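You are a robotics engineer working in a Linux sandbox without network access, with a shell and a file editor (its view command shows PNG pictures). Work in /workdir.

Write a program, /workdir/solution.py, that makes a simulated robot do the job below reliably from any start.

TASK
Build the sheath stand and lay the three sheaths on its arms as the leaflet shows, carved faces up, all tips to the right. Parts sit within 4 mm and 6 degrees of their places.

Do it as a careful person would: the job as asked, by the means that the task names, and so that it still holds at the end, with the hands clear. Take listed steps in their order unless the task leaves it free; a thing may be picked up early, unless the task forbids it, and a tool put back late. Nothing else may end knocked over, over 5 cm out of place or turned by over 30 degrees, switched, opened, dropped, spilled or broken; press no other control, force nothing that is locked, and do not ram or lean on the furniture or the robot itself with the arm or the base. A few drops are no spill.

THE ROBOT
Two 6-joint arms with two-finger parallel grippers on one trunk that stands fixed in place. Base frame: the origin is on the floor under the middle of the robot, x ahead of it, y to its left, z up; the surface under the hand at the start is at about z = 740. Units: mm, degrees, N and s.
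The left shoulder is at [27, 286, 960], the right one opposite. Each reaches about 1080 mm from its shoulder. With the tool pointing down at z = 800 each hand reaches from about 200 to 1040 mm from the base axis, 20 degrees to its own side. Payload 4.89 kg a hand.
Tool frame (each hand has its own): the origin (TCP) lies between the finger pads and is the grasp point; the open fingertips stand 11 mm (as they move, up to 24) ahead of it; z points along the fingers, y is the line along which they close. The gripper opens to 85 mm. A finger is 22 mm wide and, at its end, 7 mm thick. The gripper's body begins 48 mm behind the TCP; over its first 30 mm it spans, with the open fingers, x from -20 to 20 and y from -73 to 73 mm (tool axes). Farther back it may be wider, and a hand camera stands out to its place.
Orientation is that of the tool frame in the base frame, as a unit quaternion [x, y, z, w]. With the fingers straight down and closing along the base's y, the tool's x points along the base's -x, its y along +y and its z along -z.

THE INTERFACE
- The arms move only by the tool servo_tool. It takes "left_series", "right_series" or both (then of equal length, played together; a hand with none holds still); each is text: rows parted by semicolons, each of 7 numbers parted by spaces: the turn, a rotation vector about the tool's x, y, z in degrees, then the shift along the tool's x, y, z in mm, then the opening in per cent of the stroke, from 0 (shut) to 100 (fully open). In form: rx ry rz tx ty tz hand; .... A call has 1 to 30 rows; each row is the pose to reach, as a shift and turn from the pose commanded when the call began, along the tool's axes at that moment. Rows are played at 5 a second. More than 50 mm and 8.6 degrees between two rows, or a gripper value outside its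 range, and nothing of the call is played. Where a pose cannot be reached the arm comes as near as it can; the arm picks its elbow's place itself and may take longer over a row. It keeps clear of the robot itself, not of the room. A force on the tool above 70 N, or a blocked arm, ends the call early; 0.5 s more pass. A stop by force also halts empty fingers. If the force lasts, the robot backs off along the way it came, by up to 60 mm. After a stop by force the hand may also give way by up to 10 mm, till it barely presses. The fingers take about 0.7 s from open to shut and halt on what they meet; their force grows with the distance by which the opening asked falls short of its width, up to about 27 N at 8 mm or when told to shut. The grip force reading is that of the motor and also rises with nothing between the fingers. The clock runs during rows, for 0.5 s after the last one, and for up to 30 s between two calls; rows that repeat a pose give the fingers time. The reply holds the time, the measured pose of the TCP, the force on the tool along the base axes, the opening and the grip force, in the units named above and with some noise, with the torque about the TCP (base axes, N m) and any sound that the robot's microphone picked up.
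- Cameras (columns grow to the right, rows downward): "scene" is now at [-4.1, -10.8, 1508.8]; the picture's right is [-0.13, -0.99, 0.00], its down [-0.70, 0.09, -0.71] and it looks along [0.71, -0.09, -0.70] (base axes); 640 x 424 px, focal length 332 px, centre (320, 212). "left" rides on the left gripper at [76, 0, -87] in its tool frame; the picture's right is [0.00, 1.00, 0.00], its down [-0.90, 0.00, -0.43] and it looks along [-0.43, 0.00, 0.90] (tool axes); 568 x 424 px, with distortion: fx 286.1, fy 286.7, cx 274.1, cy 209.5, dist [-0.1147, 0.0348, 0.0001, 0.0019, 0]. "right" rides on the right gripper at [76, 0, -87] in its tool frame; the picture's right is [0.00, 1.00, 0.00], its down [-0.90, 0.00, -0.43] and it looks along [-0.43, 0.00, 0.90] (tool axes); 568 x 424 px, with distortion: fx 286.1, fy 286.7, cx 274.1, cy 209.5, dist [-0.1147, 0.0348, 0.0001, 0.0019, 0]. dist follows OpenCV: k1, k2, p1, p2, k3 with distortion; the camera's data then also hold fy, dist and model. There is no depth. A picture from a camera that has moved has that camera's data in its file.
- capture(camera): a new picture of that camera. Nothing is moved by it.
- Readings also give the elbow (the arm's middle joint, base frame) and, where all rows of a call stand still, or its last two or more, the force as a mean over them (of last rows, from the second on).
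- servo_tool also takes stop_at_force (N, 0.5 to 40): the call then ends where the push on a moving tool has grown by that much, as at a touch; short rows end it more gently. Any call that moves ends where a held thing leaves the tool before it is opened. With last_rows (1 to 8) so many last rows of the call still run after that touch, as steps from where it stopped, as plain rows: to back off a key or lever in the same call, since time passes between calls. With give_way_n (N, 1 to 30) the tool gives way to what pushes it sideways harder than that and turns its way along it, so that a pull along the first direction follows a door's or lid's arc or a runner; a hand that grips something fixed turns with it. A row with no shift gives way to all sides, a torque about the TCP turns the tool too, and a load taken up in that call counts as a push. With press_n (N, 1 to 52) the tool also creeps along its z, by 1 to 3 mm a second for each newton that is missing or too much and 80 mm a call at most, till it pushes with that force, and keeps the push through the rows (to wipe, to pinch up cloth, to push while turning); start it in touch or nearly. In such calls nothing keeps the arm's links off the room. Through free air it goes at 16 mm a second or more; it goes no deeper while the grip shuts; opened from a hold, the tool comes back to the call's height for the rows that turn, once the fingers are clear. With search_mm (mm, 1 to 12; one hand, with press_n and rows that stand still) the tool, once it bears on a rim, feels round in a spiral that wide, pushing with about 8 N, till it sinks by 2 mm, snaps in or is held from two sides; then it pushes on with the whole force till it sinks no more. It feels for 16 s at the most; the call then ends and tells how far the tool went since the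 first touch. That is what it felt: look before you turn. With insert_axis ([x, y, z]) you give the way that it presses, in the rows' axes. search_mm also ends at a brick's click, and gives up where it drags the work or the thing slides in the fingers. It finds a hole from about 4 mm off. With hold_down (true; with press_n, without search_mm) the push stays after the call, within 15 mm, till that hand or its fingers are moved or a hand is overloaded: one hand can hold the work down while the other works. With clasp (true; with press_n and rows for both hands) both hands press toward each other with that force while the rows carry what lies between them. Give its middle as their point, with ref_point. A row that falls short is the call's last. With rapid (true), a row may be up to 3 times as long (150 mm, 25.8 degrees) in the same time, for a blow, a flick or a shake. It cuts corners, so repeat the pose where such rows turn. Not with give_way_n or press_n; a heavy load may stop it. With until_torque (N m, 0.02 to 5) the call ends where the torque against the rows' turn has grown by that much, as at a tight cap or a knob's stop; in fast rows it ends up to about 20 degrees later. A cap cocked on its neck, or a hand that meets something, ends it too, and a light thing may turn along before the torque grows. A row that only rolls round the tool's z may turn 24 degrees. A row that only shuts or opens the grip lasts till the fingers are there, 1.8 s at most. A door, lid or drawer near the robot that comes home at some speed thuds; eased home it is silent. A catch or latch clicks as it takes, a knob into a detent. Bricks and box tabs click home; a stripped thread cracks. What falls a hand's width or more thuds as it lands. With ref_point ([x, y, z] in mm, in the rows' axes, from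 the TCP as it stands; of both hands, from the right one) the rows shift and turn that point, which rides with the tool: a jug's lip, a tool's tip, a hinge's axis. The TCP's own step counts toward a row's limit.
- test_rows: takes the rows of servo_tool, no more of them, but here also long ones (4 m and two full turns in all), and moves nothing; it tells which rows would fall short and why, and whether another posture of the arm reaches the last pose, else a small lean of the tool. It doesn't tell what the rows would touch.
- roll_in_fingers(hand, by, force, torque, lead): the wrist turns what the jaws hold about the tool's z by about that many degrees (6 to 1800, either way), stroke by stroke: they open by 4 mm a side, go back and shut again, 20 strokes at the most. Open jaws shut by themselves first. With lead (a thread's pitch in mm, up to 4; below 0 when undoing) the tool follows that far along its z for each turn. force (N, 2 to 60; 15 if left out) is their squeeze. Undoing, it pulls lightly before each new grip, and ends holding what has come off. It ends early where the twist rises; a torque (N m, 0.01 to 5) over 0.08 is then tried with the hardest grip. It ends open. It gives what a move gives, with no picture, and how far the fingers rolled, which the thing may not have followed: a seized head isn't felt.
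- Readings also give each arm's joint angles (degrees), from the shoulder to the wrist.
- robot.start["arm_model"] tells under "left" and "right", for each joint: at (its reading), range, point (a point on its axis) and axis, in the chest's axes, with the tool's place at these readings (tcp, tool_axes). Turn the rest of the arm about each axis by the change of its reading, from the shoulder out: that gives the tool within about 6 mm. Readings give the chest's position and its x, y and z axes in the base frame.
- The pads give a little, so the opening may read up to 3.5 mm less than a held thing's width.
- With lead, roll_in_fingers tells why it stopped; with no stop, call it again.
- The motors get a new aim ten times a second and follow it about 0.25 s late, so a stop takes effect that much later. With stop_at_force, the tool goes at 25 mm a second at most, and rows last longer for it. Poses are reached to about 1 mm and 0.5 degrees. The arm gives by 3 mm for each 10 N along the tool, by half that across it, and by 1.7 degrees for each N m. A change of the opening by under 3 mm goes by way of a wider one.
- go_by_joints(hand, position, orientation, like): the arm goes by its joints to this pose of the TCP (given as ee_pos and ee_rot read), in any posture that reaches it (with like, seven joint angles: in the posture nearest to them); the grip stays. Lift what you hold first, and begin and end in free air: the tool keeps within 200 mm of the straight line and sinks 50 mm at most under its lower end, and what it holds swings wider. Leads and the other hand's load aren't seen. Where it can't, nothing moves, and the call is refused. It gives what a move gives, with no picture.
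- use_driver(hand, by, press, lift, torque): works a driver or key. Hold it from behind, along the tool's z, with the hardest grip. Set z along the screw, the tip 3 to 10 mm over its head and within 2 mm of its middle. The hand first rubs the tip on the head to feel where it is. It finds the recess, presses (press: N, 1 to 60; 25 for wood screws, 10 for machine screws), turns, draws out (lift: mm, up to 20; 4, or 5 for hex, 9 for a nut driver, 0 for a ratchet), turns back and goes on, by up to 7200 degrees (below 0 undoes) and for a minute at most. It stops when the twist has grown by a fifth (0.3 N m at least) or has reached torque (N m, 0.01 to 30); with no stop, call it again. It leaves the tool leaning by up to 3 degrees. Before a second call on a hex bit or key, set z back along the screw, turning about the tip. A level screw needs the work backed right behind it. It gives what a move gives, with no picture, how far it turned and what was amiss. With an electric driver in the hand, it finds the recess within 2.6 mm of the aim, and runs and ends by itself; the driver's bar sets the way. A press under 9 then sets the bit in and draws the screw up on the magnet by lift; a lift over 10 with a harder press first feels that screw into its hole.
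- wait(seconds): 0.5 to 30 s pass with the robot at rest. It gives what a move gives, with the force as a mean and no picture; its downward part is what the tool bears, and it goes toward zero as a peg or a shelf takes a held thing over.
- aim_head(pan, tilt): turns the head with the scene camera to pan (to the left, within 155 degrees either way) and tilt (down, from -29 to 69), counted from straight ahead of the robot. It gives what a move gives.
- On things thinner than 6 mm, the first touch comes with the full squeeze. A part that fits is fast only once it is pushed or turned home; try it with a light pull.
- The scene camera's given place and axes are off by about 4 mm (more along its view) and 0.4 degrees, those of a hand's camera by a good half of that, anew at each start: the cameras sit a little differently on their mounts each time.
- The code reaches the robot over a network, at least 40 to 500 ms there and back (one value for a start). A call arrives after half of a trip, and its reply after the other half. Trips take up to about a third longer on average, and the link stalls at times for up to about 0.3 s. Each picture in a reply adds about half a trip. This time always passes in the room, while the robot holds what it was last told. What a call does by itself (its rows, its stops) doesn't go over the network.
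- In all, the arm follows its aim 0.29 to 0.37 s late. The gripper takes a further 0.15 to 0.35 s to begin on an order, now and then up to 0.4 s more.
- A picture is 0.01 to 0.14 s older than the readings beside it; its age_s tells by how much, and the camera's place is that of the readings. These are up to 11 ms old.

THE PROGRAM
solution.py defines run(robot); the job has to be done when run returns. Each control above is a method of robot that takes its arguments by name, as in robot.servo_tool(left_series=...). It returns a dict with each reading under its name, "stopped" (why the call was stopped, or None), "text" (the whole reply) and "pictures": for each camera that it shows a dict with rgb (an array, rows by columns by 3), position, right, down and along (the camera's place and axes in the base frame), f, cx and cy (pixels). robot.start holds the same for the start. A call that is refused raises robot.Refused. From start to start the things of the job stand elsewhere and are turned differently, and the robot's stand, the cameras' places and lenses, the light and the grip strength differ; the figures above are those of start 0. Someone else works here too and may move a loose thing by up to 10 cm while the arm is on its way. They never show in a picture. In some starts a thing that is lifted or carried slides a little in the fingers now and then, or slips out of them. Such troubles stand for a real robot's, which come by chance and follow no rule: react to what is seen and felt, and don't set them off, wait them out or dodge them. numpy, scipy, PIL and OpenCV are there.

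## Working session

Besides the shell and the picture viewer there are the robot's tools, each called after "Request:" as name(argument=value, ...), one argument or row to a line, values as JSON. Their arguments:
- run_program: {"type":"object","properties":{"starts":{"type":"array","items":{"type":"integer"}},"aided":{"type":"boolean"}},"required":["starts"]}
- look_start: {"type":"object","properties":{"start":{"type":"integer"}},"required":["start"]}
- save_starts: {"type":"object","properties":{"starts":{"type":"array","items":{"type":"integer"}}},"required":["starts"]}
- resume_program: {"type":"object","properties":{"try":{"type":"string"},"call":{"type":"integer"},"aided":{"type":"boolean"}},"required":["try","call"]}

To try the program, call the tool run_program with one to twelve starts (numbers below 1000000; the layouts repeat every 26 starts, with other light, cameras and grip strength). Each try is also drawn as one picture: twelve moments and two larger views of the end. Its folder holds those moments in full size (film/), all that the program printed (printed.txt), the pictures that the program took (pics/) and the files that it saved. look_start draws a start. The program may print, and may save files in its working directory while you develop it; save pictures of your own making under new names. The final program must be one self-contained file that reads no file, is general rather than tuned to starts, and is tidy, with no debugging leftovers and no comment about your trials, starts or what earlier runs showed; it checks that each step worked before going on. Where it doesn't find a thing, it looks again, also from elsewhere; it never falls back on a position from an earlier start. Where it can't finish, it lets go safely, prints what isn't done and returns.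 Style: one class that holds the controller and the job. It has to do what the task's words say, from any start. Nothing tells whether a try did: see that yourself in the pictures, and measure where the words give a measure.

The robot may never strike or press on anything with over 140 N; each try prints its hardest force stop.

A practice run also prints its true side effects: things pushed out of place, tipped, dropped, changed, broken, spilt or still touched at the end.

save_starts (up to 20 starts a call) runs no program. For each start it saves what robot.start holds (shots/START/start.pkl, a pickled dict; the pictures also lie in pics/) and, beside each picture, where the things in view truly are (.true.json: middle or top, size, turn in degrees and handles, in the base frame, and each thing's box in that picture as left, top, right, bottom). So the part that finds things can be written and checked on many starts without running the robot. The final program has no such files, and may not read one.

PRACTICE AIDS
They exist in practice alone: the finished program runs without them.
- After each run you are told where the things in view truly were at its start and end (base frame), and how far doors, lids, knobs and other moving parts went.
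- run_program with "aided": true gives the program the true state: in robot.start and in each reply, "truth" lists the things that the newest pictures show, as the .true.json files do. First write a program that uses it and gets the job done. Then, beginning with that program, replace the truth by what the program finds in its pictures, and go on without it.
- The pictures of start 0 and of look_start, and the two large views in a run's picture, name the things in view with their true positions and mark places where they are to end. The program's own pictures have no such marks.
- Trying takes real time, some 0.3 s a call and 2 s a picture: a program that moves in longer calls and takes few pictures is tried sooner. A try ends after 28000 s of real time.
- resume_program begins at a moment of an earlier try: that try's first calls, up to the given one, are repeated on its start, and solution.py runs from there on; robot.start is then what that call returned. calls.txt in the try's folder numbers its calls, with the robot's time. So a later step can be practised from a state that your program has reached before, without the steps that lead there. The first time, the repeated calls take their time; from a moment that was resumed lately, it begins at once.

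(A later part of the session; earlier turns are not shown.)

View /workdir/v/a.png

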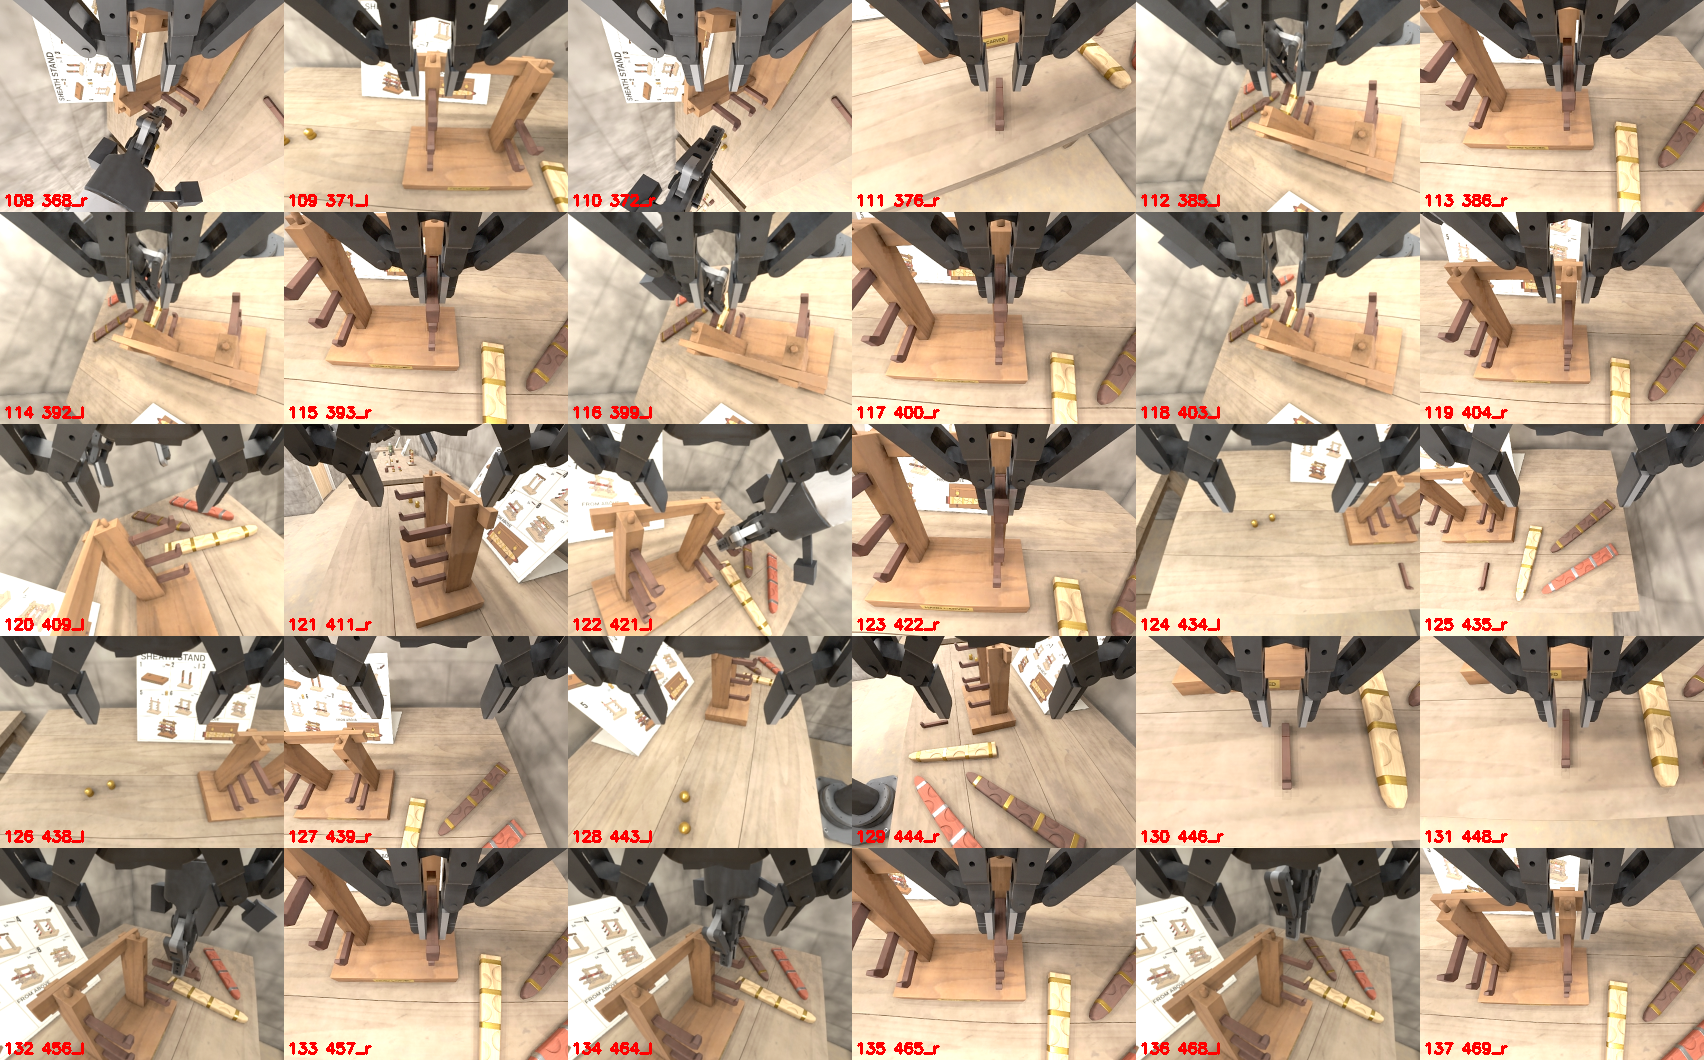

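```bash
cd /workdir && sed -n 775,1000p src/40_class.py; sed -n 1,27p src/40_class.py; sed -n 368,400p runs/033_start229/calls.txt | tr '\n' ';'
```

```text
        self.empty_hands()
        plan = None if self.well_sited(self.base.T) else self.plan_slide()
        poses = plan.poses if plan else self.base.T[None]
        self.site = poses[-1]
        self.reserved = np.concatenate([placed(poses, self.base.model.core)[:, 0],
                                        [box((-190, 190), (-150, 300), (-14, 200), self.site)]])
        part = self.in_the_way(poses)
        if part:
            self.put_aside(part)
        elif plan:
            self.slide_base(plan)
        else:
            self.ready = True

    # ------------------------------------------------------------ building

    def sitter(self, step):
        """The part that has been brought to a step's seat, or None."""
        return next((part for part in self.parts if part.step is step), None)

    def hosts_of(self, step):
        """The parts that take or bear a step's part."""
        if step.name == "upright":
            return [self.base]
        return [self.sitter(post) for post in STEPS[:2] if post.seat[0, 3] * step.seat[0, 3] >= 0]

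    def frame_of(self, step):
        """The base's frame, going by the parts that bear a step's part."""
        if step.name == "upright":
            return self.base.T
        hosts = self.hosts_of(step)
        frames = [host.T @ inverse(host.seat) for host in hosts]
        if len(hosts) == 1:
            return frames[0]
        left, right = (carry(frame, step.seat[:3, 3] + EX * host.seat[0, 3]) for frame, host in zip(frames, hosts))
        return facing(EZ, np.cross(EZ, right - left), (left + right) / 2) @ pose(-step.seat[:3, 3])

    def align(self, part, step):
        """Measures a held part and the parts that are to take it, with both cameras."""
        views, hosts = [self.view(hand) for hand in HANDS], self.hosts_of(step)
        self.check_hold(part, views)
        self.follow_base(views)
        guesses = [self.guess(part)] + [refit(self.guess(host), views, around(host.T, 2.5, (EX, EY))) for host in hosts]
        self.calibrate(guesses, views, (6, 5, 4, 3, 2, 2))
        for one, guess in zip((part, *hosts), guesses):
            if guess.score < SURE * .8:
                self.observe(views)
                raise RuntimeError(f"the {one.name} is not seen where it should be")
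        part.held, part.T = guesses[0].T, self.tool[part.hand] @ guesses[0].T
        for host, guess in zip(hosts, guesses[1:]):
            self.put(host, guess.T)

    def follow_base(self, views):
        """Measures the base anew if the views show that it has moved, and takes all on it to be in its seat."""
        still = moved(self.guess(self.base), self.base.T, firm=firmness(.08, .03))
        fit([still], views, SEEK)
        free = refit(self.guess(self.base), views, around(self.base.T, 6, (EX, EY)))
        self.put(self.base, free.T if free.sight > .2 and free.score > max(still.score + .15, SURE) else self.base.T)

    def rock_in(self, part, step, aim, force):
        """Eases the rail from the uprights' tops into their slots: one edge first, up to the wall, then righted.

        Returns whether it got there.
        """
        hand, frame = part.hand, self.frame_of(step)

        def tool(side, y, z, tilt):
            edge = pose(aim[:3, 3] - EY * 6 * side)
            rocked = edge @ pose((0, y * side, 13 + z), EX * tilt * side) @ inverse(edge)
            return frame @ rocked @ aim @ inverse(part.held)

        side = max((1, -1), key=lambda side: room_at(hand, tool(side, 2, 0, 10)[None], part.width,
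                                                     self.arm(OTHER[hand]), 60)[0])
        self.glide(hand, shifted(self.tool[hand], EZ * 3), 3)
        self.settle(hand, tool(side, 2, 3, 10), carry(part.held, step.joint.tips), .7, EZ)
        self.push(hand, -EZ * 5.5, force / 2)
        return not self.servo(hand, [tool(side, *row) for row in (
            (1, -1.8, 10), (0, -1.8, 10), (-1, -1.8, 10), (-2, -1.8, 10), (-2, -2.4, 9), (-2, -3, 8), (-2, -3.6, 6),
            (-1.5, -4.3, 4), (-1, -5, 2), (0, -6, 0), (0, -6, 0))], stop_at_force=force + 1)

    def insert(self, part, step, aim):
        """Pushes a held part home. Where it catches, it is drawn out and tried a little to the side.

        A rail that sticks is only eased back and then pushed harder, as it would take the uprights out with it.
        """
        hand, fitting, rail = part.hand, step.joint, step.name == "rail"
        out, entered = self.frame_of(step)[:3, :3] @ fitting.out, fitting.depth - 3 if rail else 3

        def short():
            return ((carry(part.T, fitting.tips) - carry(self.frame_of(step) @ aim, fitting.tips)) @ out).max()

        for attempt in range(8):
            if attempt:
                self.align(part, step)
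            aside = carry(facing(fitting.out, EX), heading(137.5 * attempt)) * .42 * np.sqrt(attempt)
            height = min(short() if rail else np.inf, fitting.depth + 3)
            hover = self.frame_of(step) @ shifted(aim, fitting.out * height + aside)
            if attempt or not fitting.depth or max(apart(self.frame_of(step) @ aim, part.T)) > 5:
                self.settle(hand, hover @ inverse(part.held), carry(part.held, fitting.tips), .55, out)
            for again in range(3):
                force = fitting.force * (1 + bool(again) + (rail and short() < entered))
                self.push(hand, -out * (short() + fitting.beyond), force)
                if rail and 9.5 < short() < 15.5:
                    if not self.rock_in(part, step, aim, force):
                        break
                    self.push(hand, -out * (short() + fitting.beyond), force)
                if short() > entered:
                    break
                self.align(part, step)
                if short() < 1 + again / 2:
                    return
                if short() > entered + 1:
                    break
            self.glide(hand, shifted(self.tool[hand], out * (4 if rail else fitting.depth + 4 - short())), 4)
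        raise RuntimeError(f"the {part.name} does not go in")

    def inspect(self, steps, views):
        """Measures how the parts of these steps sit. One that is not seen twice running counts as missing."""
        self.follow_base(views)
        for step in filter(self.sitter, STEPS[:2] + [step for step in steps if step.name != "upright"]):
            part = self.sitter(step)
            part.T = seat = self.frame_of(step) @ part.seat
            guess = refit(self.guess(part), views, around(seat, 5, np.eye(3)))
            seen = guess.score > SURE * .8
            part.T = seat if not seen else righted(guess, views) if steps == [step] else guess.T
            part.miss = carry(inverse(seat) @ part.T, step.joint.tips / 2) - step.joint.tips / 2
            if step in steps and (seen or guess.sight > .4):
                if not seen and not part.sits:
                    self.lose(part)
                part.sits = (seen and np.linalg.norm(part.miss * step.joint.free, axis=1).max() < 3
                             and apart(seat, part.T)[1] < 30)

    def look_over(self, steps):
        """Inspects mounted parts from where both hands see them well."""
        self.empty_hands()
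        parts = [self.sitter(step) for step in steps]
        target = np.mean([part.T[:3, 3] for part in parts], axis=0)
        for hand in HANDS:
            self.opening[hand] = STROKE
            self.park(hand)
        distances = (200, 250) if len(parts) < 3 else (290, 330)
        for hand in HANDS:
            self.take_vantage(hand, target, parts[-2:], NOTHING, (20, 35, 50), distances)
        self.inspect(steps, [self.view(hand) for hand in HANDS])

    def regrip(self, part, step, way):
        """Takes hold again of a mounted part that does not sit right."""
        seat = self.frame_of(step) @ part.seat
        grips, place = grips_of(part.name), seat @ step.joint.lean @ inverse(seat) @ part.T
        costs = {hand: self.placings(hand, grips, place[None], way, self.things(part))[0] for hand in HANDS}
        hand = min(HANDS, key=lambda hand: costs[hand].min() + apart(self.tool[hand], place)[0] / 100)
        if np.isinf(costs[hand].min()):
            raise RuntimeError(f"no way to take the {part.name} again")
        k = costs[hand].argmin()
        self.opening[hand] = grips.widths[k] + step.joint.release
        self.travel(hand, backed(place @ grips.tools[k], STANDOFF), [place @ grips.tools[k]])
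        self.close_on(hand, part, place, grips.tools[k], grips.widths[k])
        part.seat = part.step = None

    def bring(self, part, step, seat, fetched):
        """Takes a held part to its seat, while the other hand watches. Returns False if its grip no longer serves."""
        hand, fitting, aim = part.hand, step.joint, seat @ step.joint.lean

        def tool(shift):
            return self.frame_of(step) @ shifted(aim, shift) @ inverse(part.held)

        tools = [tool(shift) for shift in (0, *fitting.way)]
        if fetched:
            self.travel(hand, tools[-1], tools)
        busy = np.concatenate(limbs(hand, np.array([backed(tools[0], STANDOFF), *tools]), part.width + PLAY))
        target = carry(self.frame_of(step) @ shifted(aim, fitting.way[0]), fitting.tips.mean(0))
        self.take_vantage(OTHER[hand], target, [part, *self.hosts_of(step)], busy)
        self.align(part, step)
        goal, way = self.frame_of(step) @ aim, fitting.way @ self.base.T[:3, :3].T
        if apart(goal, part.T)[1] > 90 or self.goal_for(part, goal[None], way) is None:
            self.lift(hand, [] if fetched else way, 5)
            return False
        for shift in fitting.way[:0:-1] if fetched and len(fitting.way) > 2 else ():
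            self.glide(hand, tool(shift), 10)
        try:
            self.insert(part, step, aim)
        except RuntimeError:
            if part.hand and step.name == "rail" and apart(goal, part.T)[0] < fitting.depth - 6:
                self.let_go(hand, part, fitting.release)
                self.lose(part)
            for shift in fitting.way if part.hand else ():
                self.glide(hand, tool(shift), 5)
            raise
        return True

    def mount(self, step):
        """One of the leaflet's steps: takes a part to its seat, lets go and looks how it sits.

        A part that slips out close to its seat may have dropped into it, and is looked for there first.
        An arm that stands a little proud is taken again as it lies, and pushed home.
        """
        fitting, part, self.reviewed = step.joint, self.sitter(step), False
        way, fetched = fitting.way @ self.base.T[:3, :3].T, part is None
        if fetched:
            seats = step.seat @ KIT[step.name].twins
            loose = [part for part in self.parts if part.name == step.name and part.step is None]
            part, index = self.fetch(loose, self.frame_of(step) @ seats @ fitting.lean, way)
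            if index is None:
                self.put_aside(part, carry(self.base.T, -EY * 220))
                raise RuntimeError(f"the {part.name} had to be laid down for another grip")
            seat = seats[index]
        else:
            seat = part.seat
            self.regrip(part, step, way)
        place = self.frame_of(step) @ seat
        try:
            if not self.bring(part, step, seat, fetched):
                return
        except RuntimeError:
            if part.T is None and np.linalg.norm(part.last - place[:3, 3]) < 80:
                part.T, part.seat, part.step, part.sits = place, seat, step, False
            raise
        self.let_go(part.hand, part, fitting.release)
        part.seat, part.step, part.sits = seat, step, True
        self.inspect([step], [self.view(hand) for hand in HANDS])
        if fetched and step.name == "arm" and part.sits and part.miss[0] @ fitting.out > PROUD:
            self.mount(step)

    def undone(self):
        return [step for step in STEPS if not (self.sitter(step) and self.sitter(step).sits)]



# ---------------------------------------------------------------- the job

def joint(out, depth, force, tips, slack, beyond=.5, lean=np.eye(4), way=None, release=PLAY + 1):
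    """How a kind of part goes to its seat, in the base's frame.

    out, depth: the way out of the joint, and how deep it is. force: the push that means it has caught.
    tips: the part's points that have to meet the joint. slack: how far it may shift and turn once it is in.
    beyond: how far it is pushed past its seat. lean: its pose in the hand at that time, from the seat.
    way: the shifts by which it leaves the joint. release: how much the fingers open to let it go.
    """
    way = np.array([out * (depth + 3), out * (depth + 15)] if way is None else way)
    return Record(out=out, depth=depth, force=force, tips=np.array(tips, float), firm=firmness(*slack),
                  free=np.where(out, 1, .5 if depth else 1), beyond=beyond, lean=lean, way=way, release=release)


ENDS = [(-POST_X, 0, 0), (POST_X, 0, 0)]
JOINTS = {"upright": joint(EZ, 20, 8, [(0, 0, -113)], ((2, 2, .15), (.3, .3, 1.5))),
          "rail": joint(EZ, 26, 5, ENDS, (2, 1)),
          "arm": joint(-EY, 20.5, 2, [(0, 42.7, -5.6)], (2, 3), 2.0),
          "finial": joint(EZ, 11.5, 4, [(0, 0, -14.5)], (2, 3)),
          "sheath": joint(EZ, 0, 1.5, ENDS, ((4, 4, .3), (1.5, .2, 3)), 2.0, pose((0, 5.8, 5.5), (-18, 0, .6)),
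                          [(0, -24 * k, 3 + 6.5 * k) for k in range(4)], 31)}
POSTS = [pose((x, POST_Y, 107)) for x in (-POST_X, POST_X)]

# The leaflet's steps: the kind of part and its seat in the base's frame.
368 612.6 s servo_tool;369 615.8 s servo_tool;370 617.5 s servo_tool;371 618.7 s servo_tool;372 619.8 s servo_tool;373 621.0 s servo_tool;374 623.1 s servo_tool;375 624.5 s servo_tool;376 628.2 s servo_tool;377 628.3 s capture;378 628.5 s capture;379 632.6 s servo_tool;380 638.0 s servo_tool;381 641.1 s servo_tool;382 646.5 s servo_tool;383 650.0 s servo_tool;384 656.1 s servo_tool;385 657.7 s servo_tool;386 659.5 s servo_tool;387 662.2 s servo_tool;388 664.9 s servo_tool;389 665.1 s capture;390 665.3 s capture;391 666.9 s servo_tool;392 668.5 s servo_tool;393 668.6 s capture;394 668.9 s capture;395 672.8 s servo_tool;396 675.8 s servo_tool;397 675.9 s capture;398 676.1 s capture;399 687.9 s servo_tool;400 688.0 s capture;
```

Request:
run_program(
  starts=[230,232,233,236,241,242,243,244,246,247,249,252],
)

```text
start 230: the program ran to its end; ended at 827 s after 377 calls; force stops 0; side effects: none; picture: runs/034_start230/film.png
truly, at the start (base frame, mm): stand base middle [894.0, -1.0, 754.0], turned 155.0 degrees; stand upright middle [826.0, 201.0, 750.0], turned 83.0 degrees; brass finial middle [971.0, 155.0, 755.0], turned 169.0 degrees; stand arm middle [636.0, 169.0, 751.0], turned -131.0 degrees; stand arm middle [682.0, 54.0, 751.0], turned -96.0 degrees; stand arm middle [687.0, 19.0, 751.0], turned -87.0 degrees; stand upright middle [730.0, 322.0, 750.0], turned 86.0 degrees; brass finial middle [708.0, 108.0, 755.0], turned -178.0 degrees; stand arm middle [685.0, -21.0, 751.0], turned -94.0 degrees; stand arm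 middle [656.0, -73.0, 751.0], turned 80.0 degrees; stand arm middle [653.0, -186.0, 751.0], turned 131.0 degrees; stand rail middle [932.0, 417.0, 753.0], turned -128.0 degrees; dark finished sheath middle [942.0, -390.0, 750.0], turned -174.0 degrees; red finished sheath middle [863.0, -220.0, 750.0], turned 9.0 degrees; pale finished sheath middle [798.0, -304.0, 750.0], turned 178.0 degrees
truly, at the end (base frame, mm): stand base middle [890.0, -19.0, 754.0], turned -91.0 degrees; stand upright middle [919.0, 55.0, 861.0], turned -90.0 degrees; brass finial middle [905.0, -95.0, 978.0], turned 163.0 degrees; stand arm middle [870.0, 56.0, 818.0], turned -90.0 degrees; stand arm middle [869.0, -94.0, 818.0], turned -91.0 degrees; stand arm middle [869.0, -94.0, 873.0], turned -91.0 degrees; stand upright middle [917.0, -95.0, 861.0], turned -90.0 degrees; brass finial middle [907.0, 55.0, 978.0], turned 177.0 degrees; stand arm middle [870.0, 56.0, 928.0], turned -91.0 degrees; stand arm middle [869.0, -95.0, 928.0], turned -90.0 degrees; stand arm middle [870.0, 55.0, 873.0], turned -89.0 degrees; stand rail middle [932.0, -20.0, 950.0], turned 90.0 degrees; dark finished sheath middle [864.0, -20.0, 829.0], turned -89.0 degrees; red finished sheath middle [865.0, -20.0, 884.0], turned -90.0 degrees; pale finished sheath middle [863.0, -19.0, 939.0], turned -91.0 degrees
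The stand is built and the sheaths lie on it.

start 232: the program ran to its end; ended at 718 s after 442 calls; force stops 0; side effects: none; picture: runs/034_start232/film.png
truly, at the start (base frame, mm): stand base middle [842.0, 79.0, 754.0], turned -83.0 degrees; stand upright middle [717.0, 326.0, 750.0], turned 94.0 degrees; brass finial middle [959.0, 208.0, 755.0], turned 58.0 degrees; stand arm middle [669.0, 242.0, 751.0], turned -42.0 degrees; stand arm middle [676.0, 153.0, 751.0], turned -95.0 degrees; stand arm middle [680.0, 122.0, 751.0], turned -88.0 degrees; stand upright middle [745.0, 405.0, 750.0], turned 82.0 degrees; brass finial middle [880.0, 269.0, 755.0], turned -65.0 degrees; stand arm middle [657.0, 73.0, 751.0], turned -97.0 degrees; stand arm middle [666.0, 17.0, 751.0], turned -98.0 degrees; stand arm middle [654.0, -27.0, 751.0], turned -88.0 degrees; stand rail middle [890.0, 550.0, 753.0], turned 7.0 degrees; dark finished sheath middle [741.0, -390.0, 750.0], turned 143.0 degrees; red finished sheath middle [746.0, -121.0, 750.0], turned -177.0 degrees; pale finished sheath middle [893.0, -233.0, 750.0], turned 173.0 degrees
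truly, at the end (base frame, mm): stand base middle [843.0, 79.0, 754.0], turned -83.0 degrees; stand upright middle [861.0, 157.0, 861.0], turned -82.0 degrees; brass finial middle [868.0, 7.0, 978.0], turned 67.0 degrees; stand arm middle [813.0, 150.0, 818.0], turned -82.0 degrees; stand arm middle [813.0, 150.0, 928.0], turned -82.0 degrees; stand arm middle [831.0, 2.0, 928.0], turned -83.0 degrees; stand upright middle [880.0, 8.0, 861.0], turned -82.0 degrees; brass finial middle [849.0, 155.0, 978.0], turned -58.0 degrees; stand arm middle [832.0, 2.0, 873.0], turned -83.0 degrees; stand arm middle [813.0, 150.0, 873.0], turned -82.0 degrees; stand arm middle [831.0, 2.0, 818.0], turned -82.0 degrees; stand rail middle [884.0, 84.0, 950.0], turned -83.0 degrees; dark finished sheath middle [818.0, 76.0, 829.0], turned -83.0 degrees; red finished sheath middle [817.0, 75.0, 884.0], turned -83.0 degrees; pale finished sheath middle [817.0, 75.0, 939.0], turned -82.0 degrees
Setback: the upright slipped out of the fingers
The stand is built and the sheaths lie on it.

start 233: the program ran to its end; ended at 1294 s after 558 calls; force stops 0; side effects: none; picture: runs/034_start233/film.png
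truly, at the start (base frame, mm): stand base middle [891.0, 63.0, 754.0], turned -90.0 degrees; stand upright middle [837.0, 253.0, 750.0], turned 95.0 degrees; brass finial middle [1009.0, 50.0, 755.0], turned 105.0 degrees; stand arm middle [713.0, 172.0, 751.0], turned 110.0 degrees; stand arm middle [704.0, 121.0, 751.0], turned -94.0 degrees; stand arm middle [697.0, 68.0, 751.0], turned -93.0 degrees; stand upright middle [816.0, 358.0, 750.0], turned 85.0 degrees; brass finial middle [1001.0, 182.0, 755.0], turned 54.0 degrees; stand arm middle [741.0, 21.0, 751.0], turned -110.0 degrees; stand arm middle [701.0, -40.0, 751.0], turned -102.0 degrees; stand arm middle [690.0, -82.0, 751.0], turned 88.0 degrees; stand rail middle [1056.0, 412.0, 753.0], turned -20.0 degrees; dark finished sheath middle [871.0, -435.0, 750.0], turned -77.0 degrees; red finished sheath middle [883.0, -108.0, 750.0], turned -177.0 degrees; pale finished sheath middle [797.0, -212.0, 750.0], turned 174.0 degrees
truly, at the end (base frame, mm): stand base middle [922.0, 80.0, 754.0], turned -91.0 degrees; stand upright middle [951.0, 155.0, 861.0], turned -91.0 degrees; brass finial middle [936.0, 5.0, 978.0], turned -136.0 degrees; stand arm middle [902.0, 154.0, 928.0], turned -89.0 degrees; stand arm middle [900.0, 5.0, 873.0], turned -91.0 degrees; stand arm middle [899.0, 6.0, 818.0], turned -91.0 degrees; stand upright middle [948.0, 5.0, 861.0], turned -91.0 degrees; brass finial middle [939.0, 155.0, 978.0], turned 81.0 degrees; stand arm middle [903.0, 155.0, 873.0], turned -90.0 degrees; stand arm middle [903.0, 155.0, 818.0], turned -90.0 degrees; stand arm middle [899.0, 6.0, 928.0], turned -91.0 degrees; stand rail middle [964.0, 80.0, 950.0], turned -91.0 degrees; dark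 finished sheath middle [895.0, 80.0, 829.0], turned -91.0 degrees; red finished sheath middle [897.0, 81.0, 884.0], turned -90.0 degrees; pale finished sheath middle [895.0, 81.0, 939.0], turned -92.0 degrees
Setback: the finial slipped out of the fingers
Setback: the finial slipped out of the fingers
Setback: the finial slipped out of the fingers
Setback: the finial could not be taken up where it lay
Setback: the red sheath slipped out of the fingers
Setback: the pale sheath slipped out of the fingers
The stand is built and the sheaths lie on it.

start 236: the program ran to its end; ended at 859 s after 430 calls; force stops 0; side effects: none; picture: runs/034_start236/film.png
truly, at the start (base frame, mm): stand base middle [896.0, -27.0, 754.0], turned -93.0 degrees; stand upright middle [739.0, 219.0, 750.0], turned 97.0 degrees; brass finial middle [1004.0, 246.0, 755.0], turned 167.0 degrees; stand arm middle [646.0, 144.0, 751.0], turned -73.0 degrees; stand arm middle [760.0, 131.0, 751.0], turned -100.0 degrees; stand arm middle [759.0, 74.0, 751.0], turned -105.0 degrees; stand upright middle [755.0, 344.0, 750.0], turned 100.0 degrees; brass finial middle [940.0, 220.0, 755.0], turned 13.0 degrees; stand arm middle [712.0, 9.0, 751.0], turned -69.0 degrees; stand arm middle [745.0, -85.0, 751.0], turned -79.0 degrees; stand arm middle [720.0, -156.0, 751.0], turned 63.0 degrees; stand rail middle [720.0, 494.0, 753.0], turned -37.0 degrees; dark finished sheath middle [951.0, -389.0, 750.0], turned -3.0 degrees; red finished sheath middle [761.0, -226.0, 750.0], turned -176.0 degrees; pale finished sheath middle [855.0, -316.0, 750.0], turned 180.0 degrees
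truly, at the end (base frame, mm): stand base middle [897.0, -27.0, 754.0], turned -93.0 degrees; stand upright middle [929.0, 46.0, 861.0], turned -94.0 degrees; brass finial middle [908.0, -102.0, 978.0], turned 156.0 degrees; stand arm middle [879.0, 49.0, 818.0], turned -93.0 degrees; stand arm middle [881.0, 50.0, 928.0], turned -94.0 degrees; stand arm middle [872.0, -100.0, 873.0], turned -94.0 degrees; stand upright middle [920.0, -103.0, 861.0], turned -94.0 degrees; brass finial middle [918.0, 47.0, 978.0], turned 11.0 degrees; stand arm middle [881.0, 49.0, 873.0], turned -93.0 degrees; stand arm middle [870.0, -100.0, 818.0], turned -94.0 degrees; stand arm middle [870.0, -99.0, 928.0], turned -96.0 degrees; stand rail middle [939.0, -29.0, 950.0], turned 86.0 degrees; dark finished sheath middle [870.0, -25.0, 828.0], turned -93.0 degrees; red finished sheath middle [870.0, -25.0, 884.0], turned -94.0 degrees; pale finished sheath middle [871.0, -24.0, 939.0], turned -94.0 degrees
The stand is built and the sheaths lie on it.

start 241: the program ran to its end; ended at 896 s after 428 calls; force stops 0; side effects: none; picture: runs/034_start241/film.png
truly, at the start (base frame, mm): stand base middle [893.0, 19.0, 754.0], turned 171.0 degrees; stand upright middle [711.0, 330.0, 750.0], turned 97.0 degrees; brass finial middle [1009.0, 402.0, 755.0], turned -162.0 degrees; stand arm middle [775.0, 177.0, 751.0], turned 3.0 degrees; stand arm middle [661.0, 183.0, 751.0], turned -92.0 degrees; stand arm middle [740.0, 246.0, 751.0], turned -93.0 degrees; stand upright middle [790.0, 411.0, 750.0], turned 84.0 degrees; brass finial middle [874.0, 314.0, 755.0], turned 10.0 degrees; stand arm middle [664.0, 109.0, 751.0], turned -131.0 degrees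; stand arm middle [693.0, 31.0, 751.0], turned -93.0 degrees; stand arm middle [663.0, -60.0, 751.0], turned 144.0 degrees; stand rail middle [778.0, 572.0, 753.0], turned -137.0 degrees; dark finished sheath middle [762.0, -322.0, 750.0], turned -24.0 degrees; red finished sheath middle [874.0, -124.0, 750.0], turned -179.0 degrees; pale finished sheath middle [810.0, -202.0, 750.0], turned -180.0 degrees
truly, at the end (base frame, mm): stand base middle [878.0, 60.0, 754.0], turned -90.0 degrees; stand upright middle [906.0, 134.0, 861.0], turned -90.0 degrees; brass finial middle [893.0, -16.0, 978.0], turned -163.0 degrees; stand arm middle [857.0, -15.0, 928.0], turned -90.0 degrees; stand arm middle [857.0, -16.0, 873.0], turned -89.0 degrees; stand arm middle [857.0, 134.0, 818.0], turned -90.0 degrees; stand upright middle [906.0, -16.0, 861.0], turned -90.0 degrees; brass finial middle [894.0, 134.0, 978.0], turned 10.0 degrees; stand arm middle [856.0, -15.0, 818.0], turned -91.0 degrees; stand arm middle [857.0, 135.0, 873.0], turned -91.0 degrees; stand arm middle [858.0, 135.0, 928.0], turned -91.0 degrees; stand rail middle [920.0, 59.0, 950.0], turned 90.0 degrees; dark finished sheath middle [852.0, 59.0, 829.0], turned -90.0 degrees; red finished sheath middle [852.0, 59.0, 884.0], turned -90.0 degrees; pale finished sheath middle [852.0, 59.0, 939.0], turned -91.0 degrees
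The stand is built and the sheaths lie on it.

start 242: the program ran to its end; ended at 744 s after 422 calls; force stops 0; side effects: none; picture: runs/034_start242/film.png
truly, at the start (base frame, mm): stand base middle [897.0, 120.0, 754.0], turned -2.0 degrees; stand upright middle [748.0, 268.0, 750.0], turned 102.0 degrees; brass finial middle [1048.0, 325.0, 755.0], turned -82.0 degrees; stand arm middle [665.0, 189.0, 751.0], turned -86.0 degrees; stand arm middle [651.0, 109.0, 751.0], turned -83.0 degrees; stand arm middle [701.0, 78.0, 751.0], turned -92.0 degrees; stand upright middle [741.0, 389.0, 750.0], turned 84.0 degrees; brass finial middle [979.0, 254.0, 755.0], turned -101.0 degrees; stand arm middle [653.0, 21.0, 751.0], turned -79.0 degrees; stand arm middle [787.0, -45.0, 751.0], turned -103.0 degrees; stand arm middle [681.0, -49.0, 751.0], turned -116.0 degrees; stand rail middle [709.0, 491.0, 753.0], turned -11.0 degrees; dark finished sheath middle [865.0, -430.0, 750.0], turned -120.0 degrees; red finished sheath middle [762.0, -113.0, 750.0], turned -1.0 degrees; pale finished sheath middle [875.0, -213.0, 750.0], turned 168.0 degrees
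truly, at the end (base frame, mm): stand base middle [860.0, 80.0, 754.0], turned -90.0 degrees; stand upright middle [888.0, 155.0, 861.0], turned -90.0 degrees; brass finial middle [877.0, 5.0, 978.0], turned -73.0 degrees; stand arm middle [840.0, 4.0, 873.0], turned -90.0 degrees; stand arm middle [840.0, 154.0, 873.0], turned -89.0 degrees; stand arm middle [840.0, 5.0, 928.0], turned -90.0 degrees; stand upright middle [889.0, 5.0, 861.0], turned -90.0 degrees; brass finial middle [876.0, 154.0, 978.0], turned -109.0 degrees; stand arm middle [840.0, 5.0, 818.0], turned -90.0 degrees; stand arm middle [839.0, 154.0, 928.0], turned -90.0 degrees; stand arm middle [840.0, 154.0, 818.0], turned -90.0 degrees; stand rail middle [902.0, 80.0, 950.0], turned 90.0 degrees; dark finished sheath middle [834.0, 79.0, 829.0], turned -90.0 degrees; red finished sheath middle [835.0, 79.0, 884.0], turned -90.0 degrees; pale finished sheath middle [835.0, 79.0, 939.0], turned -90.0 degrees
Setback: the arm slipped out of the fingers
The stand is built and the sheaths lie on it.

start 243: the program ran to its end; ended at 926 s after 445 calls; force stops 0; side effects: none; picture: runs/034_start243/film.png
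truly, at the start (base frame, mm): stand base middle [919.0, -8.0, 754.0], turned 119.0 degrees; stand upright middle [738.0, 213.0, 750.0], turned 109.0 degrees; brass finial middle [895.0, 184.0, 755.0], turned -163.0 degrees; stand arm middle [689.0, 137.0, 751.0], turned -83.0 degrees; stand arm middle [693.0, 78.0, 751.0], turned -112.0 degrees; stand arm middle [707.0, 25.0, 751.0], turned -104.0 degrees; stand upright middle [745.0, 306.0, 750.0], turned 82.0 degrees; brass finial middle [911.0, 255.0, 755.0], turned 163.0 degrees; stand arm middle [732.0, -24.0, 751.0], turned -101.0 degrees; stand arm middle [662.0, -66.0, 751.0], turned -80.0 degrees; stand arm middle [660.0, -129.0, 751.0], turned -85.0 degrees; stand rail middle [773.0, 410.0, 753.0], turned -154.0 degrees; dark finished sheath middle [897.0, -414.0, 750.0], turned 10.0 degrees; red finished sheath middle [822.0, -211.0, 750.0], turned 3.0 degrees; pale finished sheath middle [829.0, -299.0, 750.0], turned -171.0 degrees
truly, at the end (base frame, mm): stand base middle [842.0, 41.0, 754.0], turned -90.0 degrees; stand upright middle [871.0, 115.0, 861.0], turned -90.0 degrees; brass finial middle [859.0, 115.0, 978.0], turned -161.0 degrees; stand arm middle [822.0, 115.0, 873.0], turned -90.0 degrees; stand arm middle [822.0, 115.0, 818.0], turned -90.0 degrees; stand arm middle [821.0, -35.0, 818.0], turned -90.0 degrees; stand upright middle [869.0, -35.0, 861.0], turned -90.0 degrees; brass finial middle [858.0, -35.0, 978.0], turned 161.0 degrees; stand arm middle [821.0, -34.0, 873.0], turned -90.0 degrees; stand arm middle [822.0, 115.0, 928.0], turned -90.0 degrees; stand arm middle [821.0, -35.0, 928.0], turned -90.0 degrees; stand rail middle [884.0, 41.0, 950.0], turned 89.0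 degrees; dark finished sheath middle [816.0, 41.0, 829.0], turned -90.0 degrees; red finished sheath middle [816.0, 39.0, 884.0], turned -91.0 degrees; pale finished sheath middle [817.0, 40.0, 939.0], turned -90.0 degrees
The stand is built and the sheaths lie on it.

start 244: the program ran to its end; ended at 760 s after 446 calls; force stops 0; side effects: none; picture: runs/034_start244/film.png
truly, at the start (base frame, mm): stand base middle [911.0, 94.0, 754.0], turned 55.0 degrees; stand upright middle [762.0, 328.0, 750.0], turned 99.0 degrees; brass finial middle [630.0, 537.0, 755.0], turned -168.0 degrees; stand arm middle [708.0, 225.0, 751.0], turned -108.0 degrees; stand arm middle [648.0, 171.0, 751.0], turned -77.0 degrees; stand arm middle [670.0, 121.0, 751.0], turned -94.0 degrees; stand upright middle [743.0, 415.0, 750.0], turned 85.0 degrees; brass finial middle [842.0, 536.0, 755.0], turned 120.0 degrees; stand arm middle [665.0, 75.0, 751.0], turned 80.0 degrees; stand arm middle [695.0, 33.0, 751.0], turned -85.0 degrees; stand arm middle [692.0, -27.0, 751.0], turned -108.0 degrees; stand rail middle [845.0, 271.0, 753.0], turned 179.0 degrees; dark finished sheath middle [812.0, -390.0, 750.0], turned -152.0 degrees; red finished sheath middle [754.0, -124.0, 750.0], turned -170.0 degrees; pale finished sheath middle [745.0, -237.0, 750.0], turned -5.0 degrees
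truly, at the end (base frame, mm): stand base middle [875.0, 98.0, 754.0], turned -90.0 degrees; stand upright middle [904.0, 173.0, 861.0], turned -90.0 degrees; brass finial middle [891.0, 173.0, 978.0], turned -172.0 degrees; stand arm middle [854.0, 172.0, 818.0], turned -89.0 degrees; stand arm middle [855.0, 173.0, 928.0], turned -90.0 degrees; stand arm middle [854.0, 23.0, 873.0], turned -91.0 degrees; stand upright middle [903.0, 23.0, 861.0], turned -90.0 degrees; brass finial middle [890.0, 23.0, 978.0], turned 23.0 degrees; stand arm middle [854.0, 23.0, 928.0], turned -90.0 degrees; stand arm middle [855.0, 172.0, 873.0], turned -89.0 degrees; stand arm middle [854.0, 23.0, 818.0], turned -90.0 degrees; stand rail middle [917.0, 98.0, 950.0], turned 90.0 degrees; dark finished sheath middle [849.0, 97.0, 829.0], turned -91.0 degrees; red finished sheath middle [850.0, 98.0, 884.0], turned -90.0 degrees; pale finished sheath middle [849.0, 98.0, 939.0], turned -91.0 degrees
The stand is built and the sheaths lie on it.

start 246: the program ran to its end; ended at 833 s after 441 calls; force stops 0; side effects: none; picture: runs/034_start246/film.png
truly, at the start (base frame, mm): stand base middle [930.0, 26.0, 754.0], turned 104.0 degrees; stand upright middle [721.0, 219.0, 750.0], turned 93.0 degrees; brass finial middle [742.0, 482.0, 755.0], turned -113.0 degrees; stand arm middle [624.0, 128.0, 751.0], turned -80.0 degrees; stand arm middle [752.0, 136.0, 751.0], turned -85.0 degrees; stand arm middle [769.0, 8.0, 751.0], turned -121.0 degrees; stand upright middle [745.0, 322.0, 750.0], turned 92.0 degrees; brass finial middle [960.0, 367.0, 755.0], turned 27.0 degrees; stand arm middle [631.0, 7.0, 751.0], turned 164.0 degrees; stand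 arm middle [727.0, -52.0, 751.0], turned -107.0 degrees; stand arm middle [735.0, -169.0, 751.0], turned 174.0 degrees; stand rail middle [745.0, 402.0, 753.0], turned 5.0 degrees; dark finished sheath middle [884.0, -458.0, 750.0], turned -35.0 degrees; red finished sheath middle [895.0, -201.0, 750.0], turned 179.0 degrees; pale finished sheath middle [763.0, -273.0, 750.0], turned -180.0 degrees
truly, at the end (base frame, mm): stand base middle [832.0, 99.0, 754.0], turned -89.0 degrees; stand upright middle [858.0, 175.0, 861.0], turned -89.0 degrees; brass finial middle [846.0, 175.0, 978.0], turned -116.0 degrees; stand arm middle [810.0, 174.0, 873.0], turned -89.0 degrees; stand arm middle [810.0, 175.0, 928.0], turned -90.0 degrees; stand arm middle [813.0, 24.0, 928.0], turned -89.0 degrees; stand upright middle [862.0, 25.0, 861.0], turned -89.0 degrees; brass finial middle [850.0, 24.0, 977.0], turned 23.0 degrees; stand arm middle [810.0, 174.0, 818.0], turned -89.0 degrees; stand arm middle [812.0, 24.0, 818.0], turned -89.0 degrees; stand arm middle [813.0, 24.0, 873.0], turned -89.0 degrees; stand rail middle [874.0, 100.0, 950.0], turned -89.0 degrees; dark finished sheath middle [806.0, 99.0, 829.0], turned -89.0 degrees; red finished sheath middle [805.0, 99.0, 884.0], turned -89.0 degrees; pale finished sheath middle [807.0, 99.0, 939.0], turned -89.0 degrees
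The stand is built and the sheaths lie on it.

start 247: the program ran to its end; ended at 834 s after 443 calls; force stops 0; side effects: none; picture: runs/034_start247/film.png
truly, at the start (base frame, mm): stand base middle [896.0, -19.0, 754.0], turned -104.0 degrees; stand upright middle [770.0, 214.0, 750.0], turned 93.0 degrees; brass finial middle [662.0, 119.0, 755.0], turned -76.0 degrees; stand arm middle [732.0, 135.0, 751.0], turned 119.0 degrees; stand arm middle [678.0, 73.0, 751.0], turned -79.0 degrees; stand arm middle [656.0, 24.0, 751.0], turned -102.0 degrees; stand upright middle [836.0, 335.0, 750.0], turned 97.0 degrees; brass finial middle [931.0, 182.0, 755.0], turned 61.0 degrees; stand arm middle [704.0, -25.0, 751.0], turned 101.0 degrees; stand arm middle [708.0, -96.0, 751.0], turned -84.0 degrees; stand arm middle [613.0, -82.0, 751.0], turned -167.0 degrees; stand rail middle [731.0, 480.0, 753.0], turned -23.0 degrees; dark finished sheath middle [885.0, -395.0, 750.0], turned 172.0 degrees; red finished sheath middle [807.0, -212.0, 750.0], turned -176.0 degrees; pale finished sheath middle [874.0, -302.0, 750.0], turned -5.0 degrees
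truly, at the end (base frame, mm): stand base middle [896.0, -19.0, 754.0], turned -104.0 degrees; stand upright middle [905.0, -99.0, 861.0], turned -104.0 degrees; brass finial middle [894.0, -96.0, 978.0], turned -137.0 degrees; stand arm middle [895.0, 58.0, 928.0], turned -104.0 degrees; stand arm middle [895.0, 59.0, 873.0], turned -104.0 degrees; stand arm middle [858.0, -87.0, 873.0], turned -104.0 degrees; stand upright middle [942.0, 47.0, 861.0], turned -104.0 degrees; brass finial middle [930.0, 49.0, 978.0], turned 24.0 degrees; stand arm middle [858.0, -87.0, 928.0], turned -104.0 degrees; stand arm middle [858.0, -88.0, 818.0], turned -103.0 degrees; stand arm middle [895.0, 59.0, 818.0], turned -104.0 degrees; stand rail middle [937.0, -29.0, 950.0], turned -104.0 degrees; dark finished sheath middle [871.0, -13.0, 829.0], turned -104.0 degrees; red finished sheath middle [872.0, -15.0, 884.0], turned -103.0 degrees; pale finished sheath middle [872.0, -13.0, 939.0], turned -104.0 degrees
Setback: the finial slipped out of the fingers
The stand is built and the sheaths lie on it.

start 249: the program ran to its end; ended at 753 s after 415 calls; force stops 0; side effects: none; picture: runs/034_start249/film.png
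truly, at the start (base frame, mm): stand base middle [876.0, 0.0, 754.0], turned -91.0 degrees; stand upright middle [785.0, 217.0, 750.0], turned 106.0 degrees; brass finial middle [940.0, 276.0, 755.0], turned -24.0 degrees; stand arm middle [691.0, 116.0, 751.0], turned -117.0 degrees; stand arm middle [660.0, 59.0, 751.0], turned -87.0 degrees; stand arm middle [660.0, 16.0, 751.0], turned -88.0 degrees; stand upright middle [714.0, 335.0, 750.0], turned 74.0 degrees; brass finial middle [951.0, 223.0, 755.0], turned 111.0 degrees; stand arm middle [727.0, -14.0, 751.0], turned -89.0 degrees; stand arm middle [740.0, -54.0, 751.0], turned -98.0 degrees; stand arm middle [777.0, -156.0, 751.0], turned 2.0 degrees; stand rail middle [758.0, 519.0, 753.0], turned 26.0 degrees; dark finished sheath middle [739.0, -377.0, 750.0], turned -174.0 degrees; red finished sheath middle [792.0, -239.0, 750.0], turned -180.0 degrees; pale finished sheath middle [780.0, -300.0, 750.0], turned -180.0 degrees
truly, at the end (base frame, mm): stand base middle [876.0, -1.0, 754.0], turned -91.0 degrees; stand upright middle [905.0, 74.0, 861.0], turned -91.0 degrees; brass finial middle [893.0, 74.0, 978.0], turned -43.0 degrees; stand arm middle [856.0, 74.0, 818.0], turned -91.0 degrees; stand arm middle [857.0, 74.0, 873.0], turned -91.0 degrees; stand arm middle [854.0, -75.0, 873.0], turned -92.0 degrees; stand upright middle [903.0, -76.0, 861.0], turned -91.0 degrees; brass finial middle [891.0, -76.0, 977.0], turned 42.0 degrees; stand arm middle [854.0, -75.0, 928.0], turned -91.0 degrees; stand arm middle [855.0, 74.0, 928.0], turned -90.0 degrees; stand arm middle [853.0, -75.0, 818.0], turned -90.0 degrees; stand rail middle [918.0, -1.0, 950.0], turned -91.0 degrees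; dark finished sheath middle [851.0, 1.0, 829.0], turned -91.0 degrees; red finished sheath middle [852.0, 0.0, 884.0], turned -90.0 degrees; pale finished sheath middle [850.0, 0.0, 939.0], turned -91.0 degrees
The stand is built and the sheaths lie on it.

start 252: the program ran to its end; ended at 769 s after 476 calls; force stops 0; side effects: none; picture: runs/034_start252/film.png
truly, at the start (base frame, mm): stand base middle [916.0, 39.0, 754.0], turned -83.0 degrees; stand upright middle [751.0, 232.0, 750.0], turned 97.0 degrees; brass finial middle [584.0, 60.0, 755.0], turned -152.0 degrees; stand arm middle [665.0, 105.0, 751.0], turned 99.0 degrees; stand arm middle [687.0, 62.0, 751.0], turned -91.0 degrees; stand arm middle [682.0, 31.0, 751.0], turned -91.0 degrees; stand upright middle [754.0, 350.0, 750.0], turned 80.0 degrees; brass finial middle [766.0, 130.0, 755.0], turned -79.0 degrees; stand arm middle [739.0, -7.0, 751.0], turned -90.0 degrees; stand arm middle [718.0, -52.0, 751.0], turned -104.0 degrees; stand arm middle [776.0, -133.0, 751.0], turned 121.0 degrees; stand rail middle [791.0, 493.0, 753.0], turned 16.0 degrees; dark finished sheath middle [788.0, -399.0, 750.0], turned -11.0 degrees; red finished sheath middle [776.0, -228.0, 750.0], turned -175.0 degrees; pale finished sheath middle [780.0, -300.0, 750.0], turned -180.0 degrees
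truly, at the end (base frame, mm): stand base middle [915.0, 38.0, 754.0], turned -84.0 degrees; stand upright middle [935.0, 116.0, 861.0], turned -84.0 degrees; brass finial middle [939.0, -35.0, 978.0], turned -148.0 degrees; stand arm middle [886.0, 110.0, 873.0], turned -83.0 degrees; stand arm middle [886.0, 111.0, 928.0], turned -84.0 degrees; stand arm middle [903.0, -38.0, 873.0], turned -84.0 degrees; stand upright middle [951.0, -33.0, 861.0], turned -84.0 degrees; brass finial middle [922.0, 115.0, 978.0], turned -83.0 degrees; stand arm middle [902.0, -38.0, 818.0], turned -84.0 degrees; stand arm middle [886.0, 110.0, 818.0], turned -83.0 degrees; stand arm middle [903.0, -39.0, 928.0], turned -84.0 degrees; stand rail middle [957.0, 43.0, 950.0], turned -84.0 degrees; dark finished sheath middle [890.0, 36.0, 829.0], turned -84.0 degrees; red finished sheath middle [890.0, 36.0, 884.0], turned -84.0 degrees; pale finished sheath middle [890.0, 35.0, 939.0], turned -83.0 degrees
The stand is built and the sheaths lie on it.
```

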